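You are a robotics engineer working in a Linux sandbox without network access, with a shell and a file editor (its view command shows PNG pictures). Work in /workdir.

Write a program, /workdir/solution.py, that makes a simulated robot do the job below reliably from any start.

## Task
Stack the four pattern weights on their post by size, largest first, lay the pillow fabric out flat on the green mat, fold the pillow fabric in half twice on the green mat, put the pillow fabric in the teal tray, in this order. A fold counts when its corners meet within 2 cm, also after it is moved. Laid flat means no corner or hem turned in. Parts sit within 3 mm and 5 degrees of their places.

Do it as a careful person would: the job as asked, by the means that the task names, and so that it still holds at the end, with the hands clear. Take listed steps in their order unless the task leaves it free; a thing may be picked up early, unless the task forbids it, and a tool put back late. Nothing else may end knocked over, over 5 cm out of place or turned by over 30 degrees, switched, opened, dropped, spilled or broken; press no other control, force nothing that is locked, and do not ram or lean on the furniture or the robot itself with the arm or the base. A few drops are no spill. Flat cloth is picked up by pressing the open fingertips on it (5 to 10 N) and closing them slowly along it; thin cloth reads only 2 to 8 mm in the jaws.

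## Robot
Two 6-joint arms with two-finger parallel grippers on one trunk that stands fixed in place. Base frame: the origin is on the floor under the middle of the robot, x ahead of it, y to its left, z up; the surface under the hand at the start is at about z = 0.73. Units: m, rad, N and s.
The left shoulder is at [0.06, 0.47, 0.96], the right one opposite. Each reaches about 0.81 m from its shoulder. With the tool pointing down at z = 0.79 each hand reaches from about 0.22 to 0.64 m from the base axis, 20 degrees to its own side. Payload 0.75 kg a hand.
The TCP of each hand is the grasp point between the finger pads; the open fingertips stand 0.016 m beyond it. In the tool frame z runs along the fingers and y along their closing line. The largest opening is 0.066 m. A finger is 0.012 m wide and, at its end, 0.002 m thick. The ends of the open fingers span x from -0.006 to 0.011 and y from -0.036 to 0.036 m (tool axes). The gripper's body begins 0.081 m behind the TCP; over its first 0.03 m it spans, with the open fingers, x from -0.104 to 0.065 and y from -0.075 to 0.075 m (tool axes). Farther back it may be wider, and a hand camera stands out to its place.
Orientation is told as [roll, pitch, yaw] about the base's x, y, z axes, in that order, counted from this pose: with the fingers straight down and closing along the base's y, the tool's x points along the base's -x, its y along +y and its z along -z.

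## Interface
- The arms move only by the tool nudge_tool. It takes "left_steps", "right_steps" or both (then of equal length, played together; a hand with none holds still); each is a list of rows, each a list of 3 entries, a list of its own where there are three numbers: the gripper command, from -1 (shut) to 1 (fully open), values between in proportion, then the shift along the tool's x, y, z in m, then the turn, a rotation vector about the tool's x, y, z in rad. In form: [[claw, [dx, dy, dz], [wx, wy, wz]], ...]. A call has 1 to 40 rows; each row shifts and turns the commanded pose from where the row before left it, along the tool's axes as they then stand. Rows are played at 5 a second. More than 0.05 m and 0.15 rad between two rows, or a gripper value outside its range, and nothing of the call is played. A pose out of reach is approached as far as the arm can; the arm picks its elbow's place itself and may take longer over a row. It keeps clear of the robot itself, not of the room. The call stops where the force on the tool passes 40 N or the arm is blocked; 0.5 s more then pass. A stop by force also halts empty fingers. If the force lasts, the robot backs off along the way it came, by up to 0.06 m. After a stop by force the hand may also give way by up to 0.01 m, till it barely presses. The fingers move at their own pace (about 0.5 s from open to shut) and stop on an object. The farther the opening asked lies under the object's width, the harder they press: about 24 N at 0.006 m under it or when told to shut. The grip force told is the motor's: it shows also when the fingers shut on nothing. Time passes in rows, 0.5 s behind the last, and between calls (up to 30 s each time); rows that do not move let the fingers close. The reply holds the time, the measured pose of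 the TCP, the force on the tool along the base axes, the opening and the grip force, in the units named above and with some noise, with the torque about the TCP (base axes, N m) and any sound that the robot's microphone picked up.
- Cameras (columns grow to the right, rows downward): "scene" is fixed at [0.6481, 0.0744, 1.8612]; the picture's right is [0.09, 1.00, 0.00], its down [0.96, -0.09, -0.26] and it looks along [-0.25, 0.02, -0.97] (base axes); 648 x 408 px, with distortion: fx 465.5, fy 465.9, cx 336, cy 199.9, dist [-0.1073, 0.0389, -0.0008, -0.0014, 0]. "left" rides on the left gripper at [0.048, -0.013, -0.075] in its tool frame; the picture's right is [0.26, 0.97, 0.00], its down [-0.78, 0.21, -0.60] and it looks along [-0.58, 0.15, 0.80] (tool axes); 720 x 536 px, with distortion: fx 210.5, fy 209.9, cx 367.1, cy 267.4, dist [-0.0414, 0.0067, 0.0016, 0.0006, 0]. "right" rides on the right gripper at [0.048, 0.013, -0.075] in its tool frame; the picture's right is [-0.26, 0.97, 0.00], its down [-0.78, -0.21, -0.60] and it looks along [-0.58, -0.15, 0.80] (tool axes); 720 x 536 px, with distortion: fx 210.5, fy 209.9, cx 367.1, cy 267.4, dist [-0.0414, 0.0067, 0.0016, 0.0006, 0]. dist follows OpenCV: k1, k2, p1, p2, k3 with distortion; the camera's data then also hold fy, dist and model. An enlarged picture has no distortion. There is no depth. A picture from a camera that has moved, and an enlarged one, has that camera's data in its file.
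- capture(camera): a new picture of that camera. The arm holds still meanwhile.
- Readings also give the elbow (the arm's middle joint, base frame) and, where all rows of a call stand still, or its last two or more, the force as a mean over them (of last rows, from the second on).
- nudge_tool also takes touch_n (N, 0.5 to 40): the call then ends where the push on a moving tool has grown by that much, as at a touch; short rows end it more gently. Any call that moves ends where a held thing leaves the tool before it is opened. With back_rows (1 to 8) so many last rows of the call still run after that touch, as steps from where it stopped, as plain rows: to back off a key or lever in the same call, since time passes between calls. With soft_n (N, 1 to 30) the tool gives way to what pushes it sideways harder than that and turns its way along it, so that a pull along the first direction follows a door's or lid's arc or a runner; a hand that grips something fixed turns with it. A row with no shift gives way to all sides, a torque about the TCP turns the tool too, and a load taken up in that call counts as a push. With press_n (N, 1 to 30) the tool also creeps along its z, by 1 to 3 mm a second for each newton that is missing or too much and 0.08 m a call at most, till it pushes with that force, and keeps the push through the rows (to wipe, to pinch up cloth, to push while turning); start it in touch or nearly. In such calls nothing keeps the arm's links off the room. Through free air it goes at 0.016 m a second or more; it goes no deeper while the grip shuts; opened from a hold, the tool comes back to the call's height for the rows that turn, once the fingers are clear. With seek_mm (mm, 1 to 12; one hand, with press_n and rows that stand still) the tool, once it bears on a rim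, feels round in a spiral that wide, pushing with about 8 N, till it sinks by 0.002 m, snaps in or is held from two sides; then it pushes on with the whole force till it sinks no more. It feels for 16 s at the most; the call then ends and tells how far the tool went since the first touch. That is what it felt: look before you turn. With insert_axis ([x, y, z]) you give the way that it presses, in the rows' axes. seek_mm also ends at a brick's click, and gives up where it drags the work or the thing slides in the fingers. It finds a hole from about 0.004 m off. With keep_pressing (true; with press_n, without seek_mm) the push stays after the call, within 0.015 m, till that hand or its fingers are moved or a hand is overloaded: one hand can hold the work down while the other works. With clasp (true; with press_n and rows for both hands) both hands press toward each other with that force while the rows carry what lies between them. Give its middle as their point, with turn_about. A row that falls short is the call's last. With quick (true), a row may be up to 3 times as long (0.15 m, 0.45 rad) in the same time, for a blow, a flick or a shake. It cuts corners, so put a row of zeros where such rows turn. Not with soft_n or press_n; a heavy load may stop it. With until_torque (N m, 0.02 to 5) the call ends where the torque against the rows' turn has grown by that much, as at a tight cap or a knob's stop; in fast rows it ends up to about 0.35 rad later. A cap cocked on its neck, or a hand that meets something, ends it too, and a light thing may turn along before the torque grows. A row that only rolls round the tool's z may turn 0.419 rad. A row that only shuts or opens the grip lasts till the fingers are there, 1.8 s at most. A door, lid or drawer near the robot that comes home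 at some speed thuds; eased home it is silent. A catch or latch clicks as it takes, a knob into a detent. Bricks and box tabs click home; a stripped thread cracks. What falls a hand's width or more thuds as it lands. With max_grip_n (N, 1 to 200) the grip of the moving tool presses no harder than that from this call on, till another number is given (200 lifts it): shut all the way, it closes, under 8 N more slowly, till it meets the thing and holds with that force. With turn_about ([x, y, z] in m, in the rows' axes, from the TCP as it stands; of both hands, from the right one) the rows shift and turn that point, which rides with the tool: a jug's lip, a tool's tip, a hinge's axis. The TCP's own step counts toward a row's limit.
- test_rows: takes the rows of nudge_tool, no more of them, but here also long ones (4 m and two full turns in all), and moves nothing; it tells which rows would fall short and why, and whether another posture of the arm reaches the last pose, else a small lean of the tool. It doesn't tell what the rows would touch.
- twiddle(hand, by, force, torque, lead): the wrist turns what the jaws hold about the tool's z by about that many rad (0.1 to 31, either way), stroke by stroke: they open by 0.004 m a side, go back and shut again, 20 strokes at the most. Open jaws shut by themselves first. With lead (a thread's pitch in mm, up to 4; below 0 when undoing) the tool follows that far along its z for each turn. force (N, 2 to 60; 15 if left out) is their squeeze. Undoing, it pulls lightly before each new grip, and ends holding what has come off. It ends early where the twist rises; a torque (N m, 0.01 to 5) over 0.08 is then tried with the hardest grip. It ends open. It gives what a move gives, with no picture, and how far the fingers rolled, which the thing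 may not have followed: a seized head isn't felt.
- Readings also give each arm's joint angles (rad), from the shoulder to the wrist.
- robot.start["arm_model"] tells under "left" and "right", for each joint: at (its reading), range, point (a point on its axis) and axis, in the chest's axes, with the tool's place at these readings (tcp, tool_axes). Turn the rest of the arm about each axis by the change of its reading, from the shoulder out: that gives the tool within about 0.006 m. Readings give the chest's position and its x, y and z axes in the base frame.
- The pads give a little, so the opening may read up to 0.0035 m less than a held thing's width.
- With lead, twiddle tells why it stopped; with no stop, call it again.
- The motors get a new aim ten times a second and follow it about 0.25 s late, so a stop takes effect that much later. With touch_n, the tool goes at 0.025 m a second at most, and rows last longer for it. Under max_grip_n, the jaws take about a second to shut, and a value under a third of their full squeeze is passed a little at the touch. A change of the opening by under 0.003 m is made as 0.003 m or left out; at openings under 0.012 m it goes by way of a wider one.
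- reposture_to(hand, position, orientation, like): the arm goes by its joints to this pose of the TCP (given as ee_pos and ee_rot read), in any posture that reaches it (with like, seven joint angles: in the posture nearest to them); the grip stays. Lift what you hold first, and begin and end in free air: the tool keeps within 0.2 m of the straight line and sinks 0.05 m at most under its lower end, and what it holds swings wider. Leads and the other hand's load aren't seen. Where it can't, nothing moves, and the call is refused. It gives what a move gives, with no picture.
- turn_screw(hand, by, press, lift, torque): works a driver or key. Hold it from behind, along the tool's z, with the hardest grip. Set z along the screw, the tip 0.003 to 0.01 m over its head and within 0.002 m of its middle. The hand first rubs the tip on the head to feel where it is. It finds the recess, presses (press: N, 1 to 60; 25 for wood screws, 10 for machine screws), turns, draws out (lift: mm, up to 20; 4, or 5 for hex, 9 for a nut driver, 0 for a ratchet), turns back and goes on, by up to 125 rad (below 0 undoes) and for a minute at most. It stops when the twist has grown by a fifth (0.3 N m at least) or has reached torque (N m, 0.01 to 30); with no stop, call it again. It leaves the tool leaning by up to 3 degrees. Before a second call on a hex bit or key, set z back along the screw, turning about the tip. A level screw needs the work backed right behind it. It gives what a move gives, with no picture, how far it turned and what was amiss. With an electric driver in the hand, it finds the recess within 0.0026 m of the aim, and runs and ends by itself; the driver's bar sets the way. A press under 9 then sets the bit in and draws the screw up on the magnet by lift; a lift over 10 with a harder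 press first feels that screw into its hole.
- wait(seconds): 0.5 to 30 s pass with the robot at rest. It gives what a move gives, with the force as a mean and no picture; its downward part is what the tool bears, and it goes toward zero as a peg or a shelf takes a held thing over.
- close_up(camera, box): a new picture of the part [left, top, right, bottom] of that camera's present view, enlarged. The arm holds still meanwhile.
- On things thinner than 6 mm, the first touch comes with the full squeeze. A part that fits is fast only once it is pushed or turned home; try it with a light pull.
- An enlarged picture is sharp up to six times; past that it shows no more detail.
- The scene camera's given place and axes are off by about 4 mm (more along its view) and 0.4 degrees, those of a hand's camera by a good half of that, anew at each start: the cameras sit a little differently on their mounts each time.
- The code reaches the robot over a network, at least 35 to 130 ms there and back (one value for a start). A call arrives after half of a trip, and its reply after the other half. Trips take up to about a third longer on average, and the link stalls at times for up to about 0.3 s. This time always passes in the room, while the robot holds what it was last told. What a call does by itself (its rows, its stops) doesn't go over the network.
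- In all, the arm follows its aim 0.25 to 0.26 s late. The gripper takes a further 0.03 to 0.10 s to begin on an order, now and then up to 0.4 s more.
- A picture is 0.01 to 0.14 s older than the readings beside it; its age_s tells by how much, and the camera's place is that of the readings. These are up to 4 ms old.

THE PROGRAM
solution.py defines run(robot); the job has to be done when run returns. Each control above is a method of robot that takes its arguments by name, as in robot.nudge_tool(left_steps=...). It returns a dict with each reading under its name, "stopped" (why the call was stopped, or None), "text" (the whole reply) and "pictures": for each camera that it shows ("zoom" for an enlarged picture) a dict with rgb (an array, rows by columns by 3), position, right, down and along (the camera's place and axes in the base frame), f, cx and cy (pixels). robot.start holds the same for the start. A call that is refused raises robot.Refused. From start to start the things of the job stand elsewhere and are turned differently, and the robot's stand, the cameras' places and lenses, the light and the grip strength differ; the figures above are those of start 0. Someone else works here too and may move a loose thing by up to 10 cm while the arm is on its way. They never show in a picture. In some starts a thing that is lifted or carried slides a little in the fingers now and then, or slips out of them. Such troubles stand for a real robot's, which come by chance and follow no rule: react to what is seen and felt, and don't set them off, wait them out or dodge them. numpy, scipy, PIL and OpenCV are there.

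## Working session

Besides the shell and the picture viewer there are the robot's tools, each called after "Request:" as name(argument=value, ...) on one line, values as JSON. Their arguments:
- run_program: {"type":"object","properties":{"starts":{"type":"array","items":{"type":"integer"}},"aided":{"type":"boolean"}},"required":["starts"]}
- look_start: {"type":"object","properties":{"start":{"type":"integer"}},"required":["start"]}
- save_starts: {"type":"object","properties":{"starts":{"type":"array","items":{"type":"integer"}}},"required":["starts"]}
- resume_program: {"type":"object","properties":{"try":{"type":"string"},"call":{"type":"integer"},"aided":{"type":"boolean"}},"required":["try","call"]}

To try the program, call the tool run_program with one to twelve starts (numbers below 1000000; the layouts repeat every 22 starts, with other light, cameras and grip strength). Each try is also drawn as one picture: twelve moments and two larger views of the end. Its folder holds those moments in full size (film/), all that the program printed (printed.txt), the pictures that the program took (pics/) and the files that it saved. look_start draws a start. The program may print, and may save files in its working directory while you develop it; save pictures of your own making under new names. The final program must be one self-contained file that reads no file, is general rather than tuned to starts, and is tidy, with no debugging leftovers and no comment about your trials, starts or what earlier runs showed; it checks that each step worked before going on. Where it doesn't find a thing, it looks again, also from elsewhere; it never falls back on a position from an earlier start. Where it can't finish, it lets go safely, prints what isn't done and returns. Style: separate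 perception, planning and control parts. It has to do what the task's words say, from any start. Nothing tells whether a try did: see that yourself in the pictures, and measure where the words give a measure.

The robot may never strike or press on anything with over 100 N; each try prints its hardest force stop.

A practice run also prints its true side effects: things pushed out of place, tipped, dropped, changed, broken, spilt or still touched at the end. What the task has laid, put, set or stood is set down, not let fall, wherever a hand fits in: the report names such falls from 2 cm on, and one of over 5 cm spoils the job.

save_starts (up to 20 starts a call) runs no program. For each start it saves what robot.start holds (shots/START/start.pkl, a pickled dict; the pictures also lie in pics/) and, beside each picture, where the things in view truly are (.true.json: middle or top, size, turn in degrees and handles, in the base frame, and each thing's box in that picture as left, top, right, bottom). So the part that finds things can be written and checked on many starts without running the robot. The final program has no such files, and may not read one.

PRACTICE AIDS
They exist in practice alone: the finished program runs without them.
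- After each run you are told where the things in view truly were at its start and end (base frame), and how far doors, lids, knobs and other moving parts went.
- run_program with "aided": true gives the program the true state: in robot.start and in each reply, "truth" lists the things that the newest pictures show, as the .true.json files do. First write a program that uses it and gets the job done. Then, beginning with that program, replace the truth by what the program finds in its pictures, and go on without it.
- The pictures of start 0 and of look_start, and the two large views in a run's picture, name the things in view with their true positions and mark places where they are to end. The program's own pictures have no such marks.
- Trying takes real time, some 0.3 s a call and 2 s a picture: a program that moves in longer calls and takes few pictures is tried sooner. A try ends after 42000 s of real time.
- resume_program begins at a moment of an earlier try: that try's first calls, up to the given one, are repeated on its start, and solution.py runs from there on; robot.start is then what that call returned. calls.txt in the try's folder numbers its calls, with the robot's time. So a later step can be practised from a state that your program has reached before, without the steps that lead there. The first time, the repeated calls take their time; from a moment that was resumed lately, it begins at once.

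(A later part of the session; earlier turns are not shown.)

```bash
cd /workdir && cat src/50_rig.py src/55_hands.py
```

```text
# ========================================================================= control

class Rig:
    """The robot, moved by true fingertip poses and seen through calibrated cameras."""

    ROWS_A_SECOND = 5
    ROWS_A_CALL = 40
    # Friction leaves each joint about this far behind its command (rad), and weight this far beyond.
    LAG = np.array([0.003, 0.010, 0.008, 0.002, 0.003, 0.004])
    DROOP = np.array([0.0, 0.010, 0.008, 0.0, 0.0, 0.0])

    def __init__(self, robot):
        self.robot = robot
        self.reading = start = robot.start
        chest = Pose(np.array(start["chest position"]), np.array(start["chest axes"]).T)
        self.arms = {hand: ArmModel(start["arm_model"][hand], chest) for hand in HANDS}
        self.gains = {name: colour_gains(View(start["pictures"][name])) for name in ("scene", *HANDS)}
        self.cameras = {name: View(start["pictures"][name], gains) for name, gains in self.gains.items()}
        self.scene = self.cameras["scene"]
        self.command = {hand: self.read_pose(hand) for hand in HANDS}
        self.aim = {hand: self.angles(hand) for hand in HANDS}
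        self.lead = {hand: np.zeros(6) for hand in HANDS}
        self.jaws = {hand: FULL_OPENING for hand in HANDS}
        self.adrift = set(HANDS)
        for hand, arm in self.arms.items():
            tool, camera = self.read_pose(hand), self.cameras[hand].pose
            arm.mount = Pose((camera.point - tool.point) @ tool.axes - FINGERTIP, tool.axes.T @ camera.axes)

    # ---- readings

    def read_pose(self, hand):
        axes = Rotation.from_euler("xyz", self.reading[hand + "_ee_rot"]).as_matrix() @ TOOL_DOWN
        return Pose(np.array(self.reading[hand + "_ee_pos"]), axes)

    def angles(self, hand):
        """The joint angles, refined by the pose reading, which has more digits."""
        arm = self.arms[hand]
        told = np.array(self.reading[hand + "_joint angles"])[arm.JOINTS]
        refined, miss = arm.solve(self.read_pose(hand), told, arm.read_pose, ease=0.0, bent=False)
        return refined if miss < 3e-4 else told

    def tip(self, hand):
        return self.arms[hand].tip_pose(self.angles(hand))

    def goal(self, hand):
        """The fingertip pose last asked for."""
        return self.arms[hand].tip_pose(self.aim[hand])

    def miss(self, hand):
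        return np.clip(self.goal(hand).point - self.tip(hand).point, -0.006, 0.006)

    def opening(self, hand):
        return self.reading[hand + "_opening"]

    def holds(self, hand):
        return self.jaws[hand] < self.opening(hand) - 0.0012

    def push(self, hand):
        """How hard the hand bears down."""
        return self.reading[hand + "_wrist_force"][2]

    # ---- cameras

    def view(self, camera, around):
        """A camera's whole picture, or an enlarged one of the part around some points."""
        if around is None:
            picture = self.robot.capture(camera=camera)["pictures"][camera]
        else:
            picture = self.robot.close_up(camera=camera, box=self.cameras[camera].box_around(around))["pictures"]["zoom"]
        view = View(picture, self.gains[camera])
        view.pose = self.cameras[camera].pose
        return view

    def hand_view(self, hand, around=None):
        self.cameras[hand].pose = self.arms[hand].camera_pose(self.angles(hand))
        return self.view(hand, around)

    def scene_view(self, around=None):
        return self.view("scene", around)

    # ---- motion

    def move(self, paths, speed=0.2, jaws=None, rest=0, **options):
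        """Lead the fingertips of one or both hands through poses, in step; False if stopped on the way."""
        arms = [self.arms[hand] for hand in paths]
        rows = [np.array([self.aim[hand] for hand in paths])]
        for goals in zip(*([path] if isinstance(path, Pose) else path for path in paths.values())):
            rows.extend(plan_leg(arms, rows[-1], goals, speed / self.ROWS_A_SECOND))
        return self.follow(dict(zip(paths, np.swapaxes(rows[1:] + rows[-1:] * rest, 0, 1))), jaws, **options)

    def steer(self, hand, pose, speed=0.06):
        """Move to a pose, aiming past it by as much as the hand has missed its last goal."""
        return self.move({hand: Pose(pose.point + self.miss(hand), pose.axes)}, speed)

    def set_jaws(self, jaws, rows=1, rest=0, **options):
        """Open or shut the jaws, evenly over some rows, with the arms still."""
        return self.play({hand: [self.command[hand]] * (rows + rest) for hand in jaws}, jaws, rows, **options)

    def follow(self, tracks, jaws=None, **options):
        """Play joint tracks, commanding each joint ahead of its aim by what friction holds it back."""
        for hand in sorted(self.adrift.intersection(tracks)):
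            if self.goal(hand).point[2] > TABLE_Z + 0.025:
                self.anchor(hand, self.aim[hand])
        commands = {hand: [] for hand in tracks}
        for hand, track in tracks.items():
            for angles in track:
                self.lead[hand] = np.clip(self.lead[hand] + 3 * (angles - self.aim[hand]), -self.LAG, self.LAG)
                self.aim[hand] = angles
                commands[hand].append(self.arms[hand].read_pose(angles + self.lead[hand] - self.DROOP))
        return self.play(commands, jaws or {}, **options)

    def swing(self, hand, pose):
        """Go to a pose in free air by the joints: rows cannot lead the wrist through its straight posture."""
        if not self.anchor(hand, self.arms[hand].solve(pose, self.aim[hand] * [1, 1, 1, 0, 1, 0], bent=False)[0]):
            raise Mishap("an arm cannot take its posture")

    def anchor(self, hand, angles):
        """Set an arm's command outright. Rows are relative to it, and it is unknown at first and after a stop."""
        pose = self.arms[hand].read_pose(angles - self.DROOP)
        orientation = Rotation.from_matrix(pose.axes @ TOOL_DOWN).as_euler("xyz")
        try:
            self.reading = self.robot.reposture_to(hand=hand, position=pose.point.tolist(),
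                                                   orientation=orientation.tolist(),
                                                   like=np.insert(angles, 2, 0.0).tolist())
        except self.robot.Refused:
            log('NOTE REFUSED', traceback.format_exc()[-200:].strip().splitlines()[-1])  #dev
            return False
        self.command[hand], self.aim[hand] = pose, angles
        self.adrift.discard(hand)
        return True

    def play(self, commands, jaws, jaw_rows=None, **options):
        """Go through commanded TCP poses; False if stopped by force or by the end of the reach.

        Soft things that settle in the jaws also end a call, so the rest is then played on."""
        total = len(next(iter(commands.values())))
        widths = {hand: np.interp(np.arange(total) + 1, [0, jaw_rows or total],
                                  [self.jaws[hand], jaws.get(hand, self.jaws[hand])]) for hand in commands}
        self.jaws.update(jaws)
        done = 0
        while done < total:
            rows, origins = self.rows_for(commands, widths, done)
            self.reading = self.robot.nudge_tool(**rows, **options)
            if not self.reading["stopped"] and "out of reach" not in self.reading["text"]:
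                done = origins[-1] + 1
                continue
            log('STOP', self.reading["stopped"])  #dev
            self.adrift.update(HANDS)
            settled = re.search(r"row (\d+).*left the tool", self.reading["text"])
            for hand in commands if settled else HANDS:
                self.command[hand] = self.arms[hand].read_pose(self.angles(hand) - self.DROOP)
            if not settled:
                for hand in HANDS:
                    self.aim[hand], self.lead[hand] = self.angles(hand), np.zeros(6)
                return False
            done = origins[min(int(settled[1]), len(origins)) - 1]
        return True

    def rows_for(self, commands, widths, first):
        """The rows of one call, from a given pose on, and the pose that each row leads toward."""
        rows, origins = {hand + "_steps": [] for hand in commands}, []
        for index in range(first, len(next(iter(commands.values())))):
            legs = {hand: (self.command[hand], poses[index]) for hand, poses in commands.items()}
            parts = 1 + int(max(max(length(end.point - begin.point) / 0.0495,
                                    length(turn_vector(begin.axes.T @ end.axes)) / 0.149)
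                                for begin, end in legs.values()))
            if len(origins) + parts > self.ROWS_A_CALL:
                break
            origins += [index] * parts
            for (hand, leg), part in product(legs.items(), range(1, parts + 1)):
                last, pose = self.command[hand], blend(*leg, part / parts)
                rows[hand + "_steps"].append([float(np.clip(2 * widths[hand][index] / FULL_OPENING - 1, -1, 1)),
                                              ((pose.point - last.point) @ last.axes).round(7).tolist(),
                                              turn_vector(last.axes.T @ pose.axes).round(7).tolist()])
                self.command[hand] = pose
        return rows, origins


def travel(rig, poses, opening=None, rest=0):
    """Go over everything on the table to above the given poses."""
    paths = {}
    for hand, pose in poses.items():
        paths[hand] = [end if end.point[2] > TABLE_Z + TRAVEL_HEIGHT else Pose(above(end.point, TRAVEL_HEIGHT), end.axes)
                       for end in (rig.goal(hand), pose)]
    return rig.move(paths, speed=0.23, jaws=None if opening is None else dict.fromkeys(poses, opening), rest=rest)


def lead(rig, paths, **options):
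    """Move hands that have the fabric; a stop on the way is a mishap."""
    if not rig.move(paths, **options):
        raise Mishap("a hand was stopped on its way")


def carry(rig, table, facings, stations, speed=0.2, rest=0):
    """Lead the hands that hold the fabric through stations."""
    lead(rig, plan_carry(rig.arms, table, facings, stations), speed=speed, rest=rest)


def press_down(rig, poses, push=PINCH_PUSH):
    """Set the fingertips of one or both hands down with a push; False if they are stopped on the way."""
    if max(rig.goal(hand).point[2] - pose.point[2] for hand, pose in poses.items()) > 0.025:
        rig.move({hand: raised(pose, 0.012) for hand, pose in poses.items()})
    touches = {hand: shifted(pose, rig.miss(hand)[:2]) for hand, pose in poses.items()}
    for again in range(4):
        aims = {hand: [touch, rig.arms[hand].pressing(touch, rig.aim[hand], push)][bool(again):] for hand, touch in touches.items()}
        if not rig.move(aims, speed=0.06):
            return False
        where(rig, *aims)  #dev
        errors = {hand: rig.tip(hand).point[2] - touch.point[2] for hand, touch in touches.items()}
        touches = {hand: raised(touches[hand], error) for hand, error in errors.items() if abs(error) > 0.0015}
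        if not touches:
            break
    return True


def sweep(rig, ends, opening):
    """Draw fingertips that bear on the fabric along the table to their ends."""
    for _ in range(2):
        rig.move({hand: shifted(rig.goal(hand), end - rig.tip(hand).point[:2]) for hand, end in ends.items()},
                 speed=0.04, jaws=dict.fromkeys(ends, opening))
        where(rig)  #dev
    [rig.hand_view(h) for h in ends if KEEP.get('peek')]  #dev


def close_along(rig, hands, shift, opening):
    """Open or shut the jaws slowly, while the hands go along the table by some shift."""
    rig.move({hand: [shifted(rig.goal(hand), share * shift) for share in np.linspace(0, 1, 9)[1:]] for hand in hands},
             jaws=dict.fromkeys(hands, opening))


def lift_off(rig, hands):
    rig.move({hand: Pose(rig.tip(hand).point + 0.07 * UP, rig.goal(hand).axes) for hand in hands}, speed=0.15)


def gather(rig, hand, pose):
    """Take hold of the uppermost fold of a heap: a bunch of folds would tangle in the jaws."""
    for height in np.arange(0.031, 0.0, -0.008):
        rig.set_jaws({hand: HEAP_BITE.opening})
        rig.move({hand: raised(pose, height)}, speed=0.12)
        where(rig, hand); rig.hand_view(hand)  #dev
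        rig.set_jaws({hand: AIR_GRIP}, rows=4)
        log('PINCHED', hand, rig.opening(hand))  #dev
        if rig.opening(hand) > 0.005:
            let_go(rig, [hand], 0.02)
            raise Mishap("the jaws have caught more than a fold")
        if rig.opening(hand) > 0.0015:
            break
    rig.move({hand: raised(pose, height + 0.03)}, speed=0.1)
    rig.hand_view(hand)  #dev


def pinch(rig, hand, pose):
    """Gather a pleat of the uppermost layer between the fingertips; tells where they were set down."""
    press_down(rig, {hand: pose})
    grip = rig.tip(hand)
    rig.set_jaws({hand: FABRIC_GRIP})
    rig.move({hand: raised(pose, 0.035)}, speed=0.1)
    log('PINCHED', hand, rig.opening(hand)); rig.hand_view(hand)  #dev
    return grip


def let_go(rig, hands, opening):
    """Open the jaws and draw the fingers straight up."""
    rig.set_jaws(dict.fromkeys(hands, opening))
    lift_off(rig, hands)


def unpinch(rig, table, grips, corners):
    """Set the held corners of a hem down in their places.

    The hands come down toward each other, so that the loose ends trail out behind them and are not
    turned under. The opening fingers then draw the pleats out flat."""
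    across = unit(corners["left"].place - corners["right"].place)
    ends = {hand: plan_release(rig.arms[hand], table, grips[hand], corners[hand]) for hand in HANDS}
    rig.move({hand: raised(shifted(end, -0.008 * SIDE[hand] * across), 0.02) for hand, end in ends.items()}, speed=0.12)
    pleats = {hand: end for hand, end in ends.items() if grips[hand] is not HANGING_GRIP}
    press_down(rig, {hand: shifted(end, -0.034 * SIDE[hand] * across) for hand, end in pleats.items()})
    for hand, end in pleats.items():
        sweep(rig, {hand: end.point[:2] + 0.003 * SIDE[hand] * across}, PLEAT_WIDTH)
    lift_off(rig, pleats)
    for hand in set(ends) - set(pleats):
        rig.move({hand: raised(ends[hand], 0.004)}, speed=0.1)
        let_go(rig, [hand], FULL_OPENING)


def unscoop(rig, hands, outward, opening):
    """Let go of a crease by drawing the outer fingers away, so that it falls outward."""
    poses = {hand: rig.goal(hand) for hand in hands}
    rig.move({hand: Pose(point + np.copysign(opening / 2, axes[:2, 1] @ outward) * axes[:, 1], axes)
              for hand, (point, axes) in poses.items()}, 0.04, dict.fromkeys(hands, opening))
    lift_off(rig, hands)


def swivel(rig, paths, opening):
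    """Turn folded fabric on the mat under the fingertips."""
    starts = {hand: path[0] for hand, path in paths.items()}
    if not (travel(rig, starts, opening) and press_down(rig, starts, 7.5)):
        raise Mishap("a hand was stopped on its way")
    rig.move({hand: [Pose(pose.point + rig.goal(hand).point - path[0].point, pose.axes) for pose in path[1:]]
              for hand, path in paths.items()}, speed=0.06)
    where(rig)  #dev
    lift_off(rig, paths)
    rig.move({hand: shifted(rig.goal(hand), -0.08 * rig.arms[hand].outward(path[-1].point)) for hand, path in paths.items()})


def rub(rig, hand, shift, starts, push=1.5):
    """Hold the fabric down with one hand, and let the other one's fingertips slide lightly over it."""
    if travel(rig, starts, STROKING_JAWS):
        press_down(rig, {OTHER[hand]: starts[OTHER[hand]]}, 11.0)
        press_down(rig, {hand: starts[hand]}, push)
        rig.move({hand: shifted(rig.goal(hand), shift)}, speed=0.04)
        lift_off(rig, HANDS)


def stroke(rig, table, strokes, push=PINCH_PUSH):
    """Shift the fabric under the fingertips of one or both hands; a stroke tells a place and a shift."""
    plans = {hand: plan_stroke(rig.arms[hand], table, *path) for hand, path in strokes.items()}
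    poses = {hand: pose for hand, (pose, _) in plans.items()}
    if max(cost for _, cost in plans.values()) < 10 and travel(rig, poses, STROKING_JAWS):
        press_down(rig, poses, push)
        sweep(rig, {hand: rig.tip(hand).point[:2] + shift for hand, (_, shift) in strokes.items()}, STROKING_JAWS)
        lift_off(rig, strokes)
```

```bash
cd /workdir && cat src/75_fabric.py; cat e38.py; cat v.sh
```

```text
def look_at_fabric(rig, table):
    """The fabric's silhouette, from an enlarged picture of wherever it lies."""
    for _ in range(3):
        extent = fabric_extent(rig.scene_view())
        if extent is not None:
            top = TopView(rig.scene_view(above(extent.grown(0.05).corners)), extent.middle,
                          length(extent.size) / 2 + 0.05, 0.001, table.floor_at(extent.middle) + 0.003)
            for patch in fabric_patches(top):
                fab(); log('   seen', round(top.area(patch), 4), Silhouette(top, patch).box)  #dev
                return Silhouette(top, patch)
    raise Mishap("the fabric is not to be seen")


def look_afresh(rig, table):
    """Take the hands out of the way and see how everything stands; tells the fabric's silhouette."""
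    park(rig)
    survey(rig, table)
    return look_at_fabric(rig, table)


def take_tip(rig, table, hand, tip, bite, later):
    """Pinch a tip of the fabric after a close look at it; its middle line is to run in another direction later.

    Tells the grip."""
    arm, swing = rig.arms[hand], wrapped(bearing(later) - bearing(tip.inward))
    pose, cost = plan_bite(arm, table, tip, bite, swing)
    if cost > 10:
        raise Mishap("a tip of the fabric is out of reach")
    if not travel(rig, {hand: pose}, bite.opening):
        raise Mishap("a hand was stopped on its way")
    if table.vessel_at(tip.place) == "basket":
        return gather(rig, hand, pose)
    tip = tip_near(rig.hand_view(hand), tip)
    closer, cost = plan_bite(arm, table, tip, bite, swing)
    log('closer', (1000 * (closer.point - pose.point)).round(), round(cost, 2))  #dev
    return grip_on(tip, pinch(rig, hand, closer if cost < 10 else pose))


def span_of(rig):
    return float(length(rig.goal("left").point - rig.goal("right").point))


def hang_from(rig, hand, place):
    """Lift the fabric clear of everything by one hand, and bring it over a place."""
    arm, start = rig.arms[hand], rig.goal(hand)
    rig.move({hand: [reaching(arm, np.maximum(start.point, above(start.point, 0.15)), facing_of(start)),
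                     reaching(arm, above(arm.within(start.point, 0.58), 0.56)),
                     reaching(arm, above(arm.within(place, 0.7), 0.55))]}, speed=0.24, rest=2)


def set_down(rig, table):
    """Lay whatever fabric the hands hold on the mat, and let go of it."""
    hands = [hand for hand in HANDS if rig.jaws[hand] <= FABRIC_GRIP]
    if len(hands) == 2:
        stations = [held_across(table.mat, -0.05, np.clip(span_of(rig), 0.22, 0.34), height) for height in (0.2, 0.02)]
        rig.move(plan_carry(rig.arms, table, {hand: facing_of(rig.goal(hand)) for hand in HANDS}, stations))
    elif hands:
        hand, = hands
        park(rig, [OTHER[hand]])
        hang_from(rig, hand, np.array([0.42, -0.15 * SIDE[hand]]))
        stations = [above(rig.goal(hand).point, 0.42)]
        stations += [above(table.mat.place((-0.05, SIDE[hand] * way)), height) for way, height in ((0.1, 0.1), (0.12, 0.02))]
        rig.move({hand: [reaching(rig.arms[hand], point) for point in stations]})
    if hands:
        let_go(rig, hands, 0.05)


def hold_out(rig, table, spot, grips, way, stations):
    """Carry the held edge of the fabric through stations, as it is to be laid down going ahead (1) or back (-1)."""
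    ahead, across = spot.axes.T
    facings = {hand: heading(bearing(-way * ahead - SIDE[hand] * across) + grips[hand].skew) for hand in HANDS}
    carry(rig, table, facings, [held_across(spot, *station) for station in stations], 0.15, rest=2)
    fab()  #dev


def sight_hanging_tip(rig, hand, twist):
    """Turn the hanging fabric, bring its lowest tip to the height of a level hand, and find it; None if it is gone."""
    arm, holder = rig.arms[hand], rig.arms[OTHER[hand]]
    top = rig.goal(OTHER[hand]).point
    region = Rectangle(top[:2], np.full(2, 0.22), bearing(arm.outward(top)))
    rig.move({hand: side_pose(arm, above(top, 0.28), 0.2)}, jaws={hand: FULL_OPENING})
    tip = hanging_tip([rig.hand_view(hand)], region._replace(size=region.size * [0, 1]), (0.01, 0.42))
    if tip is None:
        return None
    rise = min(TABLE_Z + 0.15 - tip.point[2], TABLE_Z + 0.63 - top[2])
    height = tip.point[2] + rise - TABLE_Z
    facing = heading(bearing(holder.outward(top)) + twist)
    rig.move({OTHER[hand]: reaching(holder, top + rise * UP, facing)}, rest=2)
    views = []
    for aside in (-0.13, 0.22, 0.03):
        rig.move({hand: side_pose(arm, above(top, height + 0.05), 0.15, SIDE[hand] * aside)}, rest=1)
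        views.append(rig.hand_view(hand, np.concatenate([above(region.grown(-0.03).corners, height + way)
                                                         for way in (-0.05, 0.04)])))
    return hanging_tip(views, region, (max(height - 0.06, 0.08), height + 0.05))


def take_hanging_corner(rig, hand):
    """Take the lowest corner of the fabric that hangs from the other hand, once it is turned edgeways
    to the jaws. Tells the way from grip to grip."""
    arm, holder, twist = rig.arms[hand], OTHER[hand], 0.0
    clear = side_pose(arm, above(rig.goal(holder).point, 0.28), 0.2)
    rig.swing(hand, clear)
    for tolerance in (0.55, 0.65, 0.9, 1.6, 1.6, 1.6):
        tip = sight_hanging_tip(rig, hand, twist)
        log('NOTE tip', tip_error(rig, hand, tip and tip.point))  #dev
        if tip is None:
            twist = wrapped(2 * (twist + 0.7)) / 2
            continue
        askew = wrapped(2 * (tip.plane - bearing(arm.outward(tip.point)))) / 2
        log('NOTE', round(np.degrees(askew)))  #dev
        twist = wrapped(2 * (twist - askew)) / 2 if abs(twist - askew) > 2.2 else twist - askew
        if abs(askew) > tolerance:
            continue
        grip = tip.point + HANGING_GRIP.offset[0] * UP
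        rig.move({hand: [side_pose(arm, grip, back) for back in (0.09, 0.03)]})
        rig.hand_view(hand)  #dev
        rig.steer(hand, side_pose(arm, grip, -0.016))
        rig.set_jaws({hand: AIR_GRIP}, rows=3)
        log('PINCHED', hand, rig.opening(hand))  #dev
        if rig.opening(hand) > AIR_GRIP + 0.0003:
            chord, grip = span_of(rig), grip + 0.05 * UP
            aslant = grip + (chord - 0.04) * unit([0, SIDE[holder], 1])
            rig.move({hand: side_pose(arm, grip), holder: reaching(rig.arms[holder], aslant, facing_of(rig.goal(holder)))})
            rig.swing(hand, side_pose(arm, grip + 0.02 * UP, lean=0.4))
            return chord
        rig.set_jaws({hand: FULL_OPENING})
        rig.move({hand: side_pose(arm, grip, 0.12)})
    rig.swing(hand, side_pose(arm, clear.point, lean=0.3))
    raise Mishap("no corner of the fabric hangs free")


def trail_next_corner(rig, table, spot, keepers, chord):
    """Trail the fabric away from the robot, and let go with a hand that can then take a better corner.

    Tells that hand and the corner, or None for a hidden one."""
    hand, span = OTHER[keepers[0]], np.clip(chord - 0.012, 0.24, 0.44)
    grips = {keepers[0]: HANGING_GRIP, hand: Grip(None, bearing(facing_of(rig.goal(hand))) + SIDE[hand] * np.pi / 2)}
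    lane = Rectangle(np.array([0.3, spot.middle[1] / 2]), None, 0.0)
    hold_out(rig, table, lane, grips, 0, [(0.12, span - 0.01, 0.4), (0.0, span, 0.4)])
    hold_out(rig, table, lane, grips, 0, [(0.0, span, 0.37), (0.31, span, 0.09)])
    keeper, corner = next_corner(rig.arms, table, look_at_fabric(rig, table), {hand: rig.goal(hand).point for hand in HANDS}, keepers)
    log('NOTE', round(1000 * chord), held_corners(rig), keeper[0], corner and which_corner(corner))  #dev
    hand = OTHER[keeper]
    carry(rig, table, {hand: facing_of(rig.goal(hand))}, [{hand: above(rig.goal(hand).point, 0.04)}])
    let_go(rig, [hand], 0.04)
    park(rig, [hand])
    return hand, corner


def shed(rig, table, spot, hand):
    """Stand the held hem on end under the hand that has just taken it, so that a flap that lay over it slides off."""
    carry(rig, table, {side: facing_of(rig.goal(side)) for side in HANDS},
          [{side: above(rig.goal(side).point, 0.14) for side in HANDS},
           {side: above(spot.place((-0.02, SIDE[side] * 0.06)), 0.55 if side == hand else 0.23) for side in HANDS}], rest=3)
    fab()  #dev


def unfurl(rig, table, spot, hand):
    """Open out the fabric that a hand holds by any point. The other hand takes the corner that hangs lowest,
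    and one of them then takes the next corner. Till that gives them a long hem, they go on by turns."""
    grips = {}
    for _ in range(4):
        if Spy.t > KEEP.get('limit', 1e9): raise StepFailed('time')  #dev
        hang_from(rig, hand, np.array([0.44, 0.03 * SIDE[hand]]))
        chord, grips[OTHER[hand]] = take_hanging_corner(rig, OTHER[hand]), HANGING_GRIP
        on_diagonal = hand in grips and chord > FABRIC_SIZE[1]
        keepers = [OTHER[hand], hand] if on_diagonal else [OTHER[hand]]
        hand, corner = trail_next_corner(rig, table, spot, keepers, chord)
        if corner is None:
            hand = OTHER[hand]
            continue
        grips[hand] = take_tip(rig, table, hand, corner, hem_bite(hand, -1), np.array([1.0, -SIDE[hand]]))
        shed(rig, table, spot, hand)
        seen = lay_out(rig, table, spot, grips, -1, HEM_SPAN + 0.015)
        if seen.is_spread():
            return
        if seen.depth(rig.goal(hand).point) < -0.09:
            hand = OTHER[hand]
        let_go(rig, [OTHER[hand]], 0.04)
        park(rig, [OTHER[hand]])
    raise Mishap("the fabric shows no long hem")


def trail_out(rig, table, spot, grips, way, stations):
    """Hang the fabric up by the long hem in the hands and lower it through stations."""
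    carry(rig, table, {hand: facing_of(rig.goal(hand)) for hand in HANDS},
          [{hand: np.maximum(rig.goal(hand).point, above(rig.goal(hand).point, 0.14)) for hand in HANDS}])
    hold_out(rig, table, spot, grips, way, [(0.0, stations[0][1] - 0.005, 0.38), stations[0]])
    hold_out(rig, table, spot, grips, way, stations[1:])


def lay_out(rig, table, spot, grips, way, span=HEM_SPAN):
    """Lay the fabric on its spot by the long hem in the hands, going ahead (1) or back (-1), and let go
    if it has spread. Tells its silhouette before that."""
    trail_out(rig, table, spot, grips, way, [(way * (0.14 - short), span, height) for short, height in landing(0.3, 0.024)])
    seen = look_at_fabric(rig, table)
    log('NOTE dis', round(1000 * seen.disorder(-way)), *map(which_corner, seen.hem(-way).values()))  #dev
    if seen.is_spread():
        unpinch(rig, table, grips, hem_corners(*spot.corners[list(Silhouette.HEMS[way])], way))
    return seen


def take_hem(rig, table, spot, seen, way):
    """Take the far (1) or the near (-1) hem by both its ends; tells the grips."""
    ahead, across = spot.axes.T
    grips = {}
    for hand, corner in seen.hem(way).items():
        grips[hand] = take_tip(rig, table, hand, corner, hem_bite(hand, way), -way * ahead - SIDE[hand] * across)
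        if len(grips) == 1:
            rig.move({hand: shifted(rig.goal(hand), -0.03 * SIDE[hand] * across)})
    log('grips', grips)  #dev
    return grips


def smooth(rig, table, seen):
    """Stretch slack lines and rub turned-in corners open, each once at most; tells the fabric's silhouette."""
    done = []
    while seen.is_spread():
        gaps(); log('NOTE', ''.join('xo'[int(o)] for o in seen.open_corners()), round(1000 * seen.deepest_dent()), round(1000 * table.mat.depth(seen.rim).min()))  #dev
        opened = seen.open_corners()
        slack = [line for line in (*seen.HEMS.values(), *seen.DIAGONALS)
                 if line not in done and seen.shortfall(line) > 0.012 and opened[list(line)].all()]
        tucked = [index for index in range(4) if index not in done and not opened[index]]
        if seen.worst_shortfall() > 0.04 or opened.sum() < 2:
            break
        if tucked:
            done.append(tucked[0])
            plan = plan_rub(rig.arms, table, seen, tucked[0])
            log('NOTE rub', tucked[0], plan is not None)  #dev
            if plan:
                rub(rig, *plan)
        elif slack and opened.all():
            done.append(max(slack, key=seen.shortfall))
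            log('NOTE stretch', *done[-1])  #dev
            stroke(rig, table, plan_stretch(seen, done[-1]))
        else:
            break
        seen = look_afresh(rig, table)
    return seen


def spread_out(rig, table, tried):
    """Get the fabric to lie flat on the mat, from whatever state it is in; tells its silhouette."""
    ways = []
    for _ in range(8):
        seen, spot = smooth(rig, table, look_afresh(rig, table)), plan_spot(table)
        if table.mat.depth(seen.rim).min() > -0.003 and seen.is_flat() and plan_crease_grips(rig.arms, table, seen):
            return seen
        if Spy.t > KEEP.get('limit', 1e9): raise StepFailed('time')  #dev
        way = plan_relay(rig.arms, table, seen, ways)
        if way:
            log('NOTE relay', way)  #dev
            ways.append(way)
            if not lay_out(rig, table, spot, take_hem(rig, table, spot, seen, way), way).is_spread():
                raise Mishap("a corner has slipped out")
        else:
            hand, tip = plan_heap_grip(rig.arms, table, seen, tried)
            ways.clear()
            tried.append(tip.place)
            take_tip(rig, table, hand, tip, HEAP_BITE, tip.inward)
            unfurl(rig, table, spot, hand)
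    raise Mishap("the fabric does not lie flat")


def main(robot):
    rig=Rig(robot); table=Table(calibrate(rig)); KEEP.update(limit=V.get('limit',300),again=V.get('again',0),seed=V.get('seed',0)); CHOICES.update(V.get('choices',{})); P.update(V.get('P',{}))
    try:
        if V.get('weights'):
            stack_weights(rig,table); Q=np.array(Spy.truth['weight post']['centre'])
            log('NOTE W',[ss(1000*(np.array(Spy.truth[n+' pattern weight']['centre'])-[*Q[:2],0.73])) for n in ('large','medium','small','tiny')])
        put_fabric_away(rig,table,[]); log('NOTE DONE',round(Spy.t))
    except StepFailed as e: log('NOTE FAILED',e)
#!/bin/bash
# v.sh experiment 'variant' run:call...
e=$1; echo "V=$2" > tmp/v.py; shift; shift; ./mk.py $e,tmp/v.py "$@"
```

```bash
cd /workdir && cat src/20_fabric_view.py src/35_reach.py
```

```text
def orange_coloured(rgb):
    hue, saturation, _ = hue_saturation_value(rgb)
    glaring = (rgb[..., 0] > 225) & (rgb[..., 1] < 0.8 * rgb[..., 0])  # the red is cut off, so the colour pales
    return (hue > 5) & (hue < 28) & (saturation > 0.4) & (tint(rgb) > 0.13) | glaring & (saturation > 0.3)


def print_of(rgb):
    """The print's figure: high on its lavender leaves, low on its orange ground."""
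    light = np.log(np.float32(rgb) + 12)
    return cv2.GaussianBlur(light[..., 2] - light[..., 0], (0, 0), 1.5)


def best_match(picture, pattern):
    """How well a pattern fits into a picture at best, and at which row and column."""
    _, score, _, (column, row) = cv2.minMaxLoc(cv2.matchTemplate(picture, pattern, cv2.TM_CCOEFF_NORMED))
    return score, row, column


def millimetres(grid):
    """A grid that is told in millimetres, as a two-way array of places."""
    return 0.001 * np.moveaxis(grid, 0, -1)


def printed(top):
    """Where a map shows the orange and lavender print."""
    _, saturation, value = hue_saturation_value(top.rgb)
    tints, orange = tint(top.rgb), orange_coloured(top.rgb)
    if top.area(orange) < 2e-4:
        return np.zeros_like(orange)
    bright = value > 0.4 * np.median(value[orange])
    mask = (tints > np.median(tints[orange]) - 0.27) & (bright | (saturation > 0.35))
    mask &= cv2.dilate(np.uint8(orange & bright), top.disc(0.036)) > 0
    return top.opened(top.closed(mask, 0.003), 0.003)


def fabric_patches(top):
    """The parts of a map that show the print, largest first."""
    return top.patches(printed(top), 4e-4)


def mirror_line(view, place, across):
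    """How far the fabric's middle line passes from a place, in a direction across it; None if it does not show.

    The print is mirrored about that line."""
    top = TopView(view, place, 0.09, 0.001, 0.002)
    figure, shown = print_of(top.rgb), cv2.erode(np.uint8(printed(top)), top.disc(0.004))
    layers, matches = np.dstack([figure, shown]), []
    for slant in np.linspace(-0.16, 0.16, 9):
        axes = heading(bearing(across) + slant + np.array([0, np.pi / 2]))
        strip = top.sample(place[:2] + millimetres(np.mgrid[-60:61, -50:51:2]) @ axes, layers)
        for offset in range(-25, 26):
            ahead, behind = strip[63 + offset:96 + offset], strip[25 + offset:58 + offset][::-1]
            both = ahead[..., 1] * behind[..., 1] > 0.99
            if both.sum() > 250:
                matches.append((np.corrcoef(ahead[both, 0], behind[both, 0])[0, 1], offset, slant))
    score, offset, slant = max(matches, default=(0, 0, 0))
    log('NOTE axis', round(score, 2), offset, round(slant, 2))  #dev
    return 0.001 * offset if score > 0.6 else None


Tip = namedtuple("Tip", "place inward angle")


def hem_corners(right, left, way):
    """The corners at the ends of a far (1) or a near (-1) hem, by the hand on their side."""
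    across = unit(left - right)
    return {hand: Tip(place, unit(way * leftward(across) - SIDE[hand] * across), np.pi / 2)
            for hand, place in (("right", right), ("left", left))}


class Silhouette:
    """The fabric's outline on the table."""

    SPACING = 0.002
    HEMS = {-1: (0, 3), 1: (1, 2)}  # the near and the far one, as lines from a right corner to a left one
    DIAGONALS = ((0, 2), (1, 3))
    OPEN_CORNER = 0.026  # the most bluntness that an open corner shows

    def __init__(self, top, patch):
        self.top = top
        self.area = top.area(patch)
        self.middle = top.places[patch].mean(0)
        rim = ndimage.gaussian_filter1d(top.outline(patch), 1.5, axis=0, mode="wrap")
        run = np.r_[0, np.cumsum(length(np.diff(rim, axis=0)))]
        self.rim = np.stack([np.interp(np.arange(0, run[-1], self.SPACING), run, part) for part in rim.T], -1)
        self.box = Rectangle.around(self.rim)

    def depth(self, place):
        """How far a place lies inside the outline; negative outside."""
        return cv2.pointPolygonTest(np.float32(self.rim), (float(place[0]), float(place[1])), True)

    def stretch(self, place, distance):
        """The rim from a place on for some way: anticlockwise, or back if the distance is negative."""
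        steps = np.arange(int(abs(distance) / self.SPACING) + 1) * int(np.sign(distance))
        return self.rim[(np.argmin(length(self.rim - place)) + steps) % len(self.rim)]

    def tip_at(self, place):
        ahead, behind = (unit(self.stretch(place, way)[-1] - place) for way in (0.045, -0.045))
        angle = (bearing(behind) - bearing(ahead)) % (2 * np.pi)
        return Tip(place, heading(bearing(ahead) + angle / 2), angle)

    def tip_toward(self, direction):
        return self.tip_at(self.rim[np.argmax(self.rim @ direction)])

    def tips(self):
        """The outline's pointed places, anticlockwise."""
        angles = np.array([self.tip_at(place).angle for place in self.rim])
        sharpest = angles == ndimage.minimum_filter1d(angles, 31, mode="wrap")
        return [self.tip_at(place) for place in self.rim[sharpest & (angles < 2.3)]]

    def corners(self):
        """The four outermost tips: near right, far right, far left, near left."""
        return [self.tip_toward(outward) for outward in self.box.diagonals]

    def nearest(self, place):
        return self.rim[np.argmin(length(self.rim - place[:2]))]

    def rim_toward(self, direction):
        """Where a line from the middle leaves the outline."""
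        return self.rim[np.argmax(unit(self.rim - self.middle) @ direction)]

    def hem(self, way):
        """The corners of the far (1) or the near (-1) hem, by the hand on their side."""
        return hem_corners(*(self.corners()[index].place for index in self.HEMS[way]), way)

    def bluntness(self, place, outward):
        """How broad a corner's very end is: a corner that is turned in or under ends in a straight edge."""
        end = self.rim[length(self.rim - place) < 0.05] - place
        ways = heading(bearing(outward) + np.linspace(-0.2, 0.2, 5))
        return max(np.ptp(end[end @ way > (end @ way).max() - 0.003] @ leftward(way)) for way in ways)

    def corner_print(self, index):
        """The print in a corner by the millimetre; rows run along the long hem."""
        hems = [self.stretch(self.corners()[index].place, way * (-1) ** index)[12:] for way in (-0.07, 0.07)]
        axes = np.array([unit(hem[-1] - hem[0]) for hem in hems])
        normals = leftward(axes.T).T
        meeting = np.linalg.lstsq(normals, np.sum(normals * np.mean(hems, axis=1), axis=1), rcond=None)[0]
        return print_of(self.top.sample(meeting + millimetres(np.mgrid[:125, :54]) @ axes))

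    def corner_figure(self):
        """The print that all four corners show."""
        return np.median([self.corner_print(index) for index in range(4)], axis=0)

    def open_corners(self):
        """Which corners lie open. The print is mirrored, so an open corner shows the same figure as another."""
        prints = [self.corner_print(index)[4:50, 4:50] for index in range(4)]
        likeness = [max(best_match(other, own[3:-3, 3:-3])[0] for other in prints if other is not own) for own in prints]
        bluntness = [self.bluntness(corner.place, outward) for corner, outward in zip(self.corners(), self.box.diagonals)]
        return (np.array(likeness) > 0.55) & (np.array(bluntness) < self.OPEN_CORNER)

    def shortfall(self, line):
        """By how much two corners lie nearer to each other than on the flat fabric."""
        flat, corners = Rectangle(self.middle, FABRIC_SIZE, 0.0).corners, self.corners()
        return length(flat[line[0]] - flat[line[1]]) - length(corners[line[0]].place - corners[line[1]].place)

    def worst_shortfall(self):
        return max(self.shortfall((index - 1, index)) for index in range(4))

    def disorder(self, way):
        """Zero for a far (1) or near (-1) hem that lies at full length with open corners, and more the worse it lies."""
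        line = self.HEMS[way]
        return 0.03 * np.sum(~self.open_corners()[list(line)]) + max(self.shortfall(line) - 0.02, 0)

    def deepest_dent(self):
        """How far the rim falls back behind the straight lines from corner to corner."""
        places = np.array([corner.place for corner in self.corners()])
        return max(-self.depth(place) for place in np.linspace(places, np.roll(places, 1, axis=0), 30).reshape(-1, 2))

    def is_spread(self):
        return self.area > 0.09 and min(map(self.shortfall, self.HEMS.values())) < 0.075

    def is_folded(self):
        return not self.is_spread() and self.area > 0.82 * self.box.size.prod()

    def is_flat(self):
        return (self.area > 0.972 * FABRIC_SIZE.prod() and self.open_corners().all() and self.deepest_dent() < 0.017
                and self.worst_shortfall() < 0.02)


def tip_near(view, tip, spread=0.022):
    """A tip of the fabric as a closer picture shows it; as it was, if it is not to be seen."""
    top = TopView(view, tip.place, 0.13, 0.001, 0.002)
    for patch in fabric_patches(top)[:1]:
        rim = Silhouette(top, patch).rim
        near = rim[length(rim - tip.place) < spread]
        if len(near):
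            return tip._replace(place=near[np.argmin(near @ tip.inward)])
    return tip


def lower_layers_end(strip, figure):
    """The side on which the lower layer stands out at the end of a strip that lies with its hems on the far side;
    None if the upper layer's corners are not at the strip's."""
    right, left = (best_match(strip.corner_print(index)[:74], figure[8:56, 10:44]) for index in strip.HEMS[1])
    log('NOTE ends', np.round([right, left], 2).tolist())  #dev
    return None if min(right[0], left[0]) < 0.7 else "right" if right[1] > left[1] else "left"


# Where the four corners of a packet lie, and the ways from there along its long and its short hems.
LooseCorner = namedtuple("LooseCorner", "place axes")


def loose_corner(packet, side):
    """The loose corner of a packet that lies with its closed end to the left, and was folded open on a given side."""
    axes = np.array([packet.box.axes[:, 1], -SIDE[side] * packet.box.axes[:, 0]])
    return LooseCorner(packet.tip_toward(-axes.sum(0)).place, axes)


def outermost_corners(rim, corner):
    """The corners that stand out at a packet's loose corner, from the one farthest along to the one farthest across."""
    rim = rim[length(rim - corner.place) < 0.035]
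    return rim[np.argmin(rim @ corner.axes.T @ [[1, 1, 0.35], [0.35, 1, 1]], axis=0)]


def corners_in(view, corner, floor):
    """The outermost corners as a close picture shows them; None if it does not."""
    top = TopView(view, corner.place, 0.06, 0.0005, floor + 0.003)
    for patch in fabric_patches(top)[:1]:
        return above(outermost_corners(top.outline(patch), corner), floor + 0.001)
    return None


def print_place(view, corner, figure, first, last):
    """Find the rows of a flat corner's figure between two distances from its short hem on a packet. Tells how well
    they fit, how many millimetres along and across the loose corner they put their own, and how they are turned."""
    def fit(yaw):
        places = corner.place + millimetres(np.mgrid[first - 20:last + 34, -16:84]) @ corner.axes @ turn(yaw * UP)[:2, :2]
        score, along, across = best_match(print_of(view.sample(above(places, 0.008))), figure[first:last, 4:])
        return score, along - 20, across - 20, yaw

    return max(map(fit, np.linspace(-0.2, 0.2, 9)))


def uppermost_corner(views, corner, figure):
    """The corner of a packet's uppermost layer, found by laying the print of a flat corner on it; None if it does not show."""
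    def surface(along, across, yaw, height, sag, curl):
        """The points of a corner, by the millimetre, that sags and then curls up toward its short hem."""
        slopes = np.interp(np.arange(60), [17, 27, 39, 49], [curl, sag, sag, 0.0])
        short, rise = (np.cumsum(part[::-1])[::-1, None] for part in (1 - np.cos(slopes), np.sin(slopes)))
        grid = np.mgrid[:60, :36] + np.array([along + short, across + 0 * short])
        return above(corner.place + millimetres(grid) @ corner.axes @ turn(yaw * UP)[:2, :2]) + 0.001 * (height + rise[..., None]) * UP

    def misfit(shape):
        shown = [print_of(view.sample(surface(*shape))) for view in views]
        return -np.mean([np.corrcoef(seen[part].ravel(), figure[part].ravel())[0, 1]
                         for seen, part in product(shown, (np.s_[2:25, 2:36], np.s_[2:60, 2:36]))])

    log('NOTE ruck', np.round(print_place(views[0], corner, figure, 45, 125), 2).tolist())  #dev
    if print_place(views[0], corner, figure, 45, 125)[0] < 0.6:  # it is rucked, and the next layer shows in its place
        return None
    flat = print_place(views[0], corner, figure, 26, 76)[1:]
    first = np.array(min((flat + rest for rest in product((4, 8, 12, 16), (-0.4, -0.1, 0.2), np.arange(0, 1.3, 0.25))), key=misfit))
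    fit = minimize(misfit, first, method="Nelder-Mead",
                   options=dict(initial_simplex=np.vstack([first, first + np.diag([1.5, 1.5, 0.04, 2, 0.15, 0.15])]), xatol=0.01))
    log('NOTE fit', round(-fit.fun, 2), fit.x[3:].round(1))  #dev
    return surface(*fit.x)[0, 0] if fit.fun < -0.83 else None


def fabric_extent(view):
    """A rectangle around the fabric, wherever it is on the table; None if it is not to be seen."""
    top = TopView(view, WORK_AREA.middle, 0.75, 0.002, 0.02)
    patches = [patch for patch in fabric_patches(top)
               if top.area(patch) > 0.004 and WORK_AREA.depth(top.places[patch].mean(0)) > 0]
    return Rectangle.around(top.outline(patches[0])) if patches else None


# The lowest point of hanging fabric, and the bearing along which the fabric lies flat just above it.
HangingTip = namedtuple("HangingTip", "point plane")


def hanging_tip(views, region, heights):
    """The lowest tip of fabric that hangs over a region, between two heights, as all the pictures
    allow it; None if none hangs there."""
    step = 0.003
    local = np.array(list(product(*(np.arange(-half, half + step / 2, step) for half in region.size / 2))))
    points = np.array([above(region.place(local), height) for height in np.arange(*heights, step)])
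    masks = [cv2.erode(cv2.dilate(255 * np.uint8(orange_coloured(view.rgb)), np.ones((13, 13))), np.ones((9, 9)))
             for view in views]
    filled = np.all([view.sample(points, mask) > 127 for view, mask in zip(views, masks)], axis=0)
    levels = np.nonzero(filled.any(1))[0]
    levels = max(np.split(levels, 1 + np.nonzero(np.diff(levels) * step > 0.025)[0]), key=len)
    if len(levels) * step < 0.015:
        return None
    lowest, body = points[levels[0]][filled[levels[0]]][0], points[filled]
    end = body[(length(body - lowest) < 0.05) & (body[:, 2] < lowest[2] + 0.023), :2]
    middle = body[length(body - lowest) < 0.025, :2].mean(0)
    sights = np.array([bearing(middle - view.pose.point[:2]) for view in views])
    widths = np.ptp(end @ leftward(heading(sights).T), axis=0)
    planes = np.linspace(0, np.pi, 36, endpoint=False)
    misfit = length(0.004 + 0.044 * np.abs(np.sin(planes[:, None] - sights)) - widths)
    return HangingTip(np.r_[middle, lowest[2]], planes[np.argmin(misfit)])


def hand_shape(opening):
    """Points on the outside of a hand, from the point between its fingertips, in tool axes."""
    halves = [(0.005 + 0.38 * back, opening / 2 + 0.002 + 0.42 * back, back) for back in np.linspace(0, 0.063, 8)]
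    halves += [(0.022, 0.076, 0.09), (0.022, 0.05, 0.09), (0.0, 0.076, 0.09), (0.035, 0.035, 0.19)]
    points = [(a * x, b * y, -back) for x, y, back in halves for a, b in product((-1, 1), repeat=2)]
    camera_and_mount = [(0.04, 0.089), (0.06, 0.089), (-0.075, 0.122), (-0.105, 0.11), (-0.118, 0.135)]
    return np.array(points + [(x, y, -back) for x, back in camera_and_mount for y in (-0.024, 0, 0.024)])


def clearance(obstacles, points, inside=None):
    """How far points lie from the nearest obstacle; the one given as `inside` is hollow."""
    least = np.full(points.shape[:-1], 1.0)
    for obstacle in obstacles:
        aside = obstacle.outline.depth(points) * (1 if obstacle is inside else -1)
        least = np.minimum(least, np.maximum(aside, points[..., 2] - TABLE_Z - obstacle.height))
    return least


def hand_pose(arm, point, facing=None, obstacles=(), opening=0.0, twist=0.0, level=False, inside=None, lean=(0, 0)):
    """The pose that gets the fingertips to a point clear of obstacles, as upright and as nearly
    facing a given way as can be; also what that costs, which is over 10 if it cannot be done.

    twist: how far the hand may be turned from that way.  level: both fingertips at one height.
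    lean: the way that the fingers had best point, as long as their angle from upright."""
    outward = arm.outward(point)
    wanted = bearing(outward if facing is None else facing)
    leans = np.arange(-0.6, 1.5, 0.06)
    turns, ahead, aside = (part.ravel() for part in np.meshgrid(
        np.linspace(-twist, twist, 1 + 2 * int(twist / 0.1)), leans, [0.0] if level else np.linspace(-0.48, 0.48, 9)))
    toward = heading(wanted + turns) if level else outward[None]
    toward = toward * np.where(toward @ outward < 0, -1, 1)[:, None]
    tilts = ahead[:, None] * toward[:, ::-1] * [1, -1] + aside[:, None] * toward
    axes = (Rotation.from_rotvec(np.c_[tilts, np.zeros(len(tilts))])
            * Rotation.from_rotvec((wanted + turns)[:, None] * UP)).as_matrix() @ TOOL_DOWN
    shape = hand_shape(opening)
    body = point + shape @ axes.transpose(0, 2, 1)
    over_table = (body[..., 2] - TABLE_Z)[:, shape[:, 2] < -0.05].min(1)
    gap = np.minimum(clearance(obstacles, body, inside).min(1), over_table)
    short = arm.overreach(point, axes)
    cost = (turns ** 2 + length(tilts + leftward(lean)) ** 2 + 6000 * np.maximum(0.018 - gap, 0) ** 2
            + 10 * (gap < 0) + (short > 0) * (20 + 1000 * short))
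    best = np.argmin(cost)
    return Pose(np.asarray(point, float), axes[best]), cost[best]


def reaching(arm, point, facing=None):
    """An easy pose in free air."""
    return hand_pose(arm, point, facing)[0]


def side_pose(arm, point, back=0.0, aside=0.0, lean=1.4):
    """A nearly level hand in line with its arm, some way back from a point and swung aside about the shoulder."""
    outward = heading(bearing(arm.outward(point)) + aside)
    place = arm.shoulder[:2] + (length(point[:2] - arm.shoulder[:2]) - back) * outward
    return Pose(np.r_[place, point[2]], hand_axes(outward, lean))


def facing_of(pose):
    """The way that a hand would face if it were stood upright."""
    return unit(leftward(-pose.axes[:2, 1]) - pose.axes[:2, 0])


def shifted(pose, shift):
    return Pose(pose.point + np.r_[shift, 0], pose.axes)


def raised(pose, height):
    return Pose(pose.point + height * UP, pose.axes)
```

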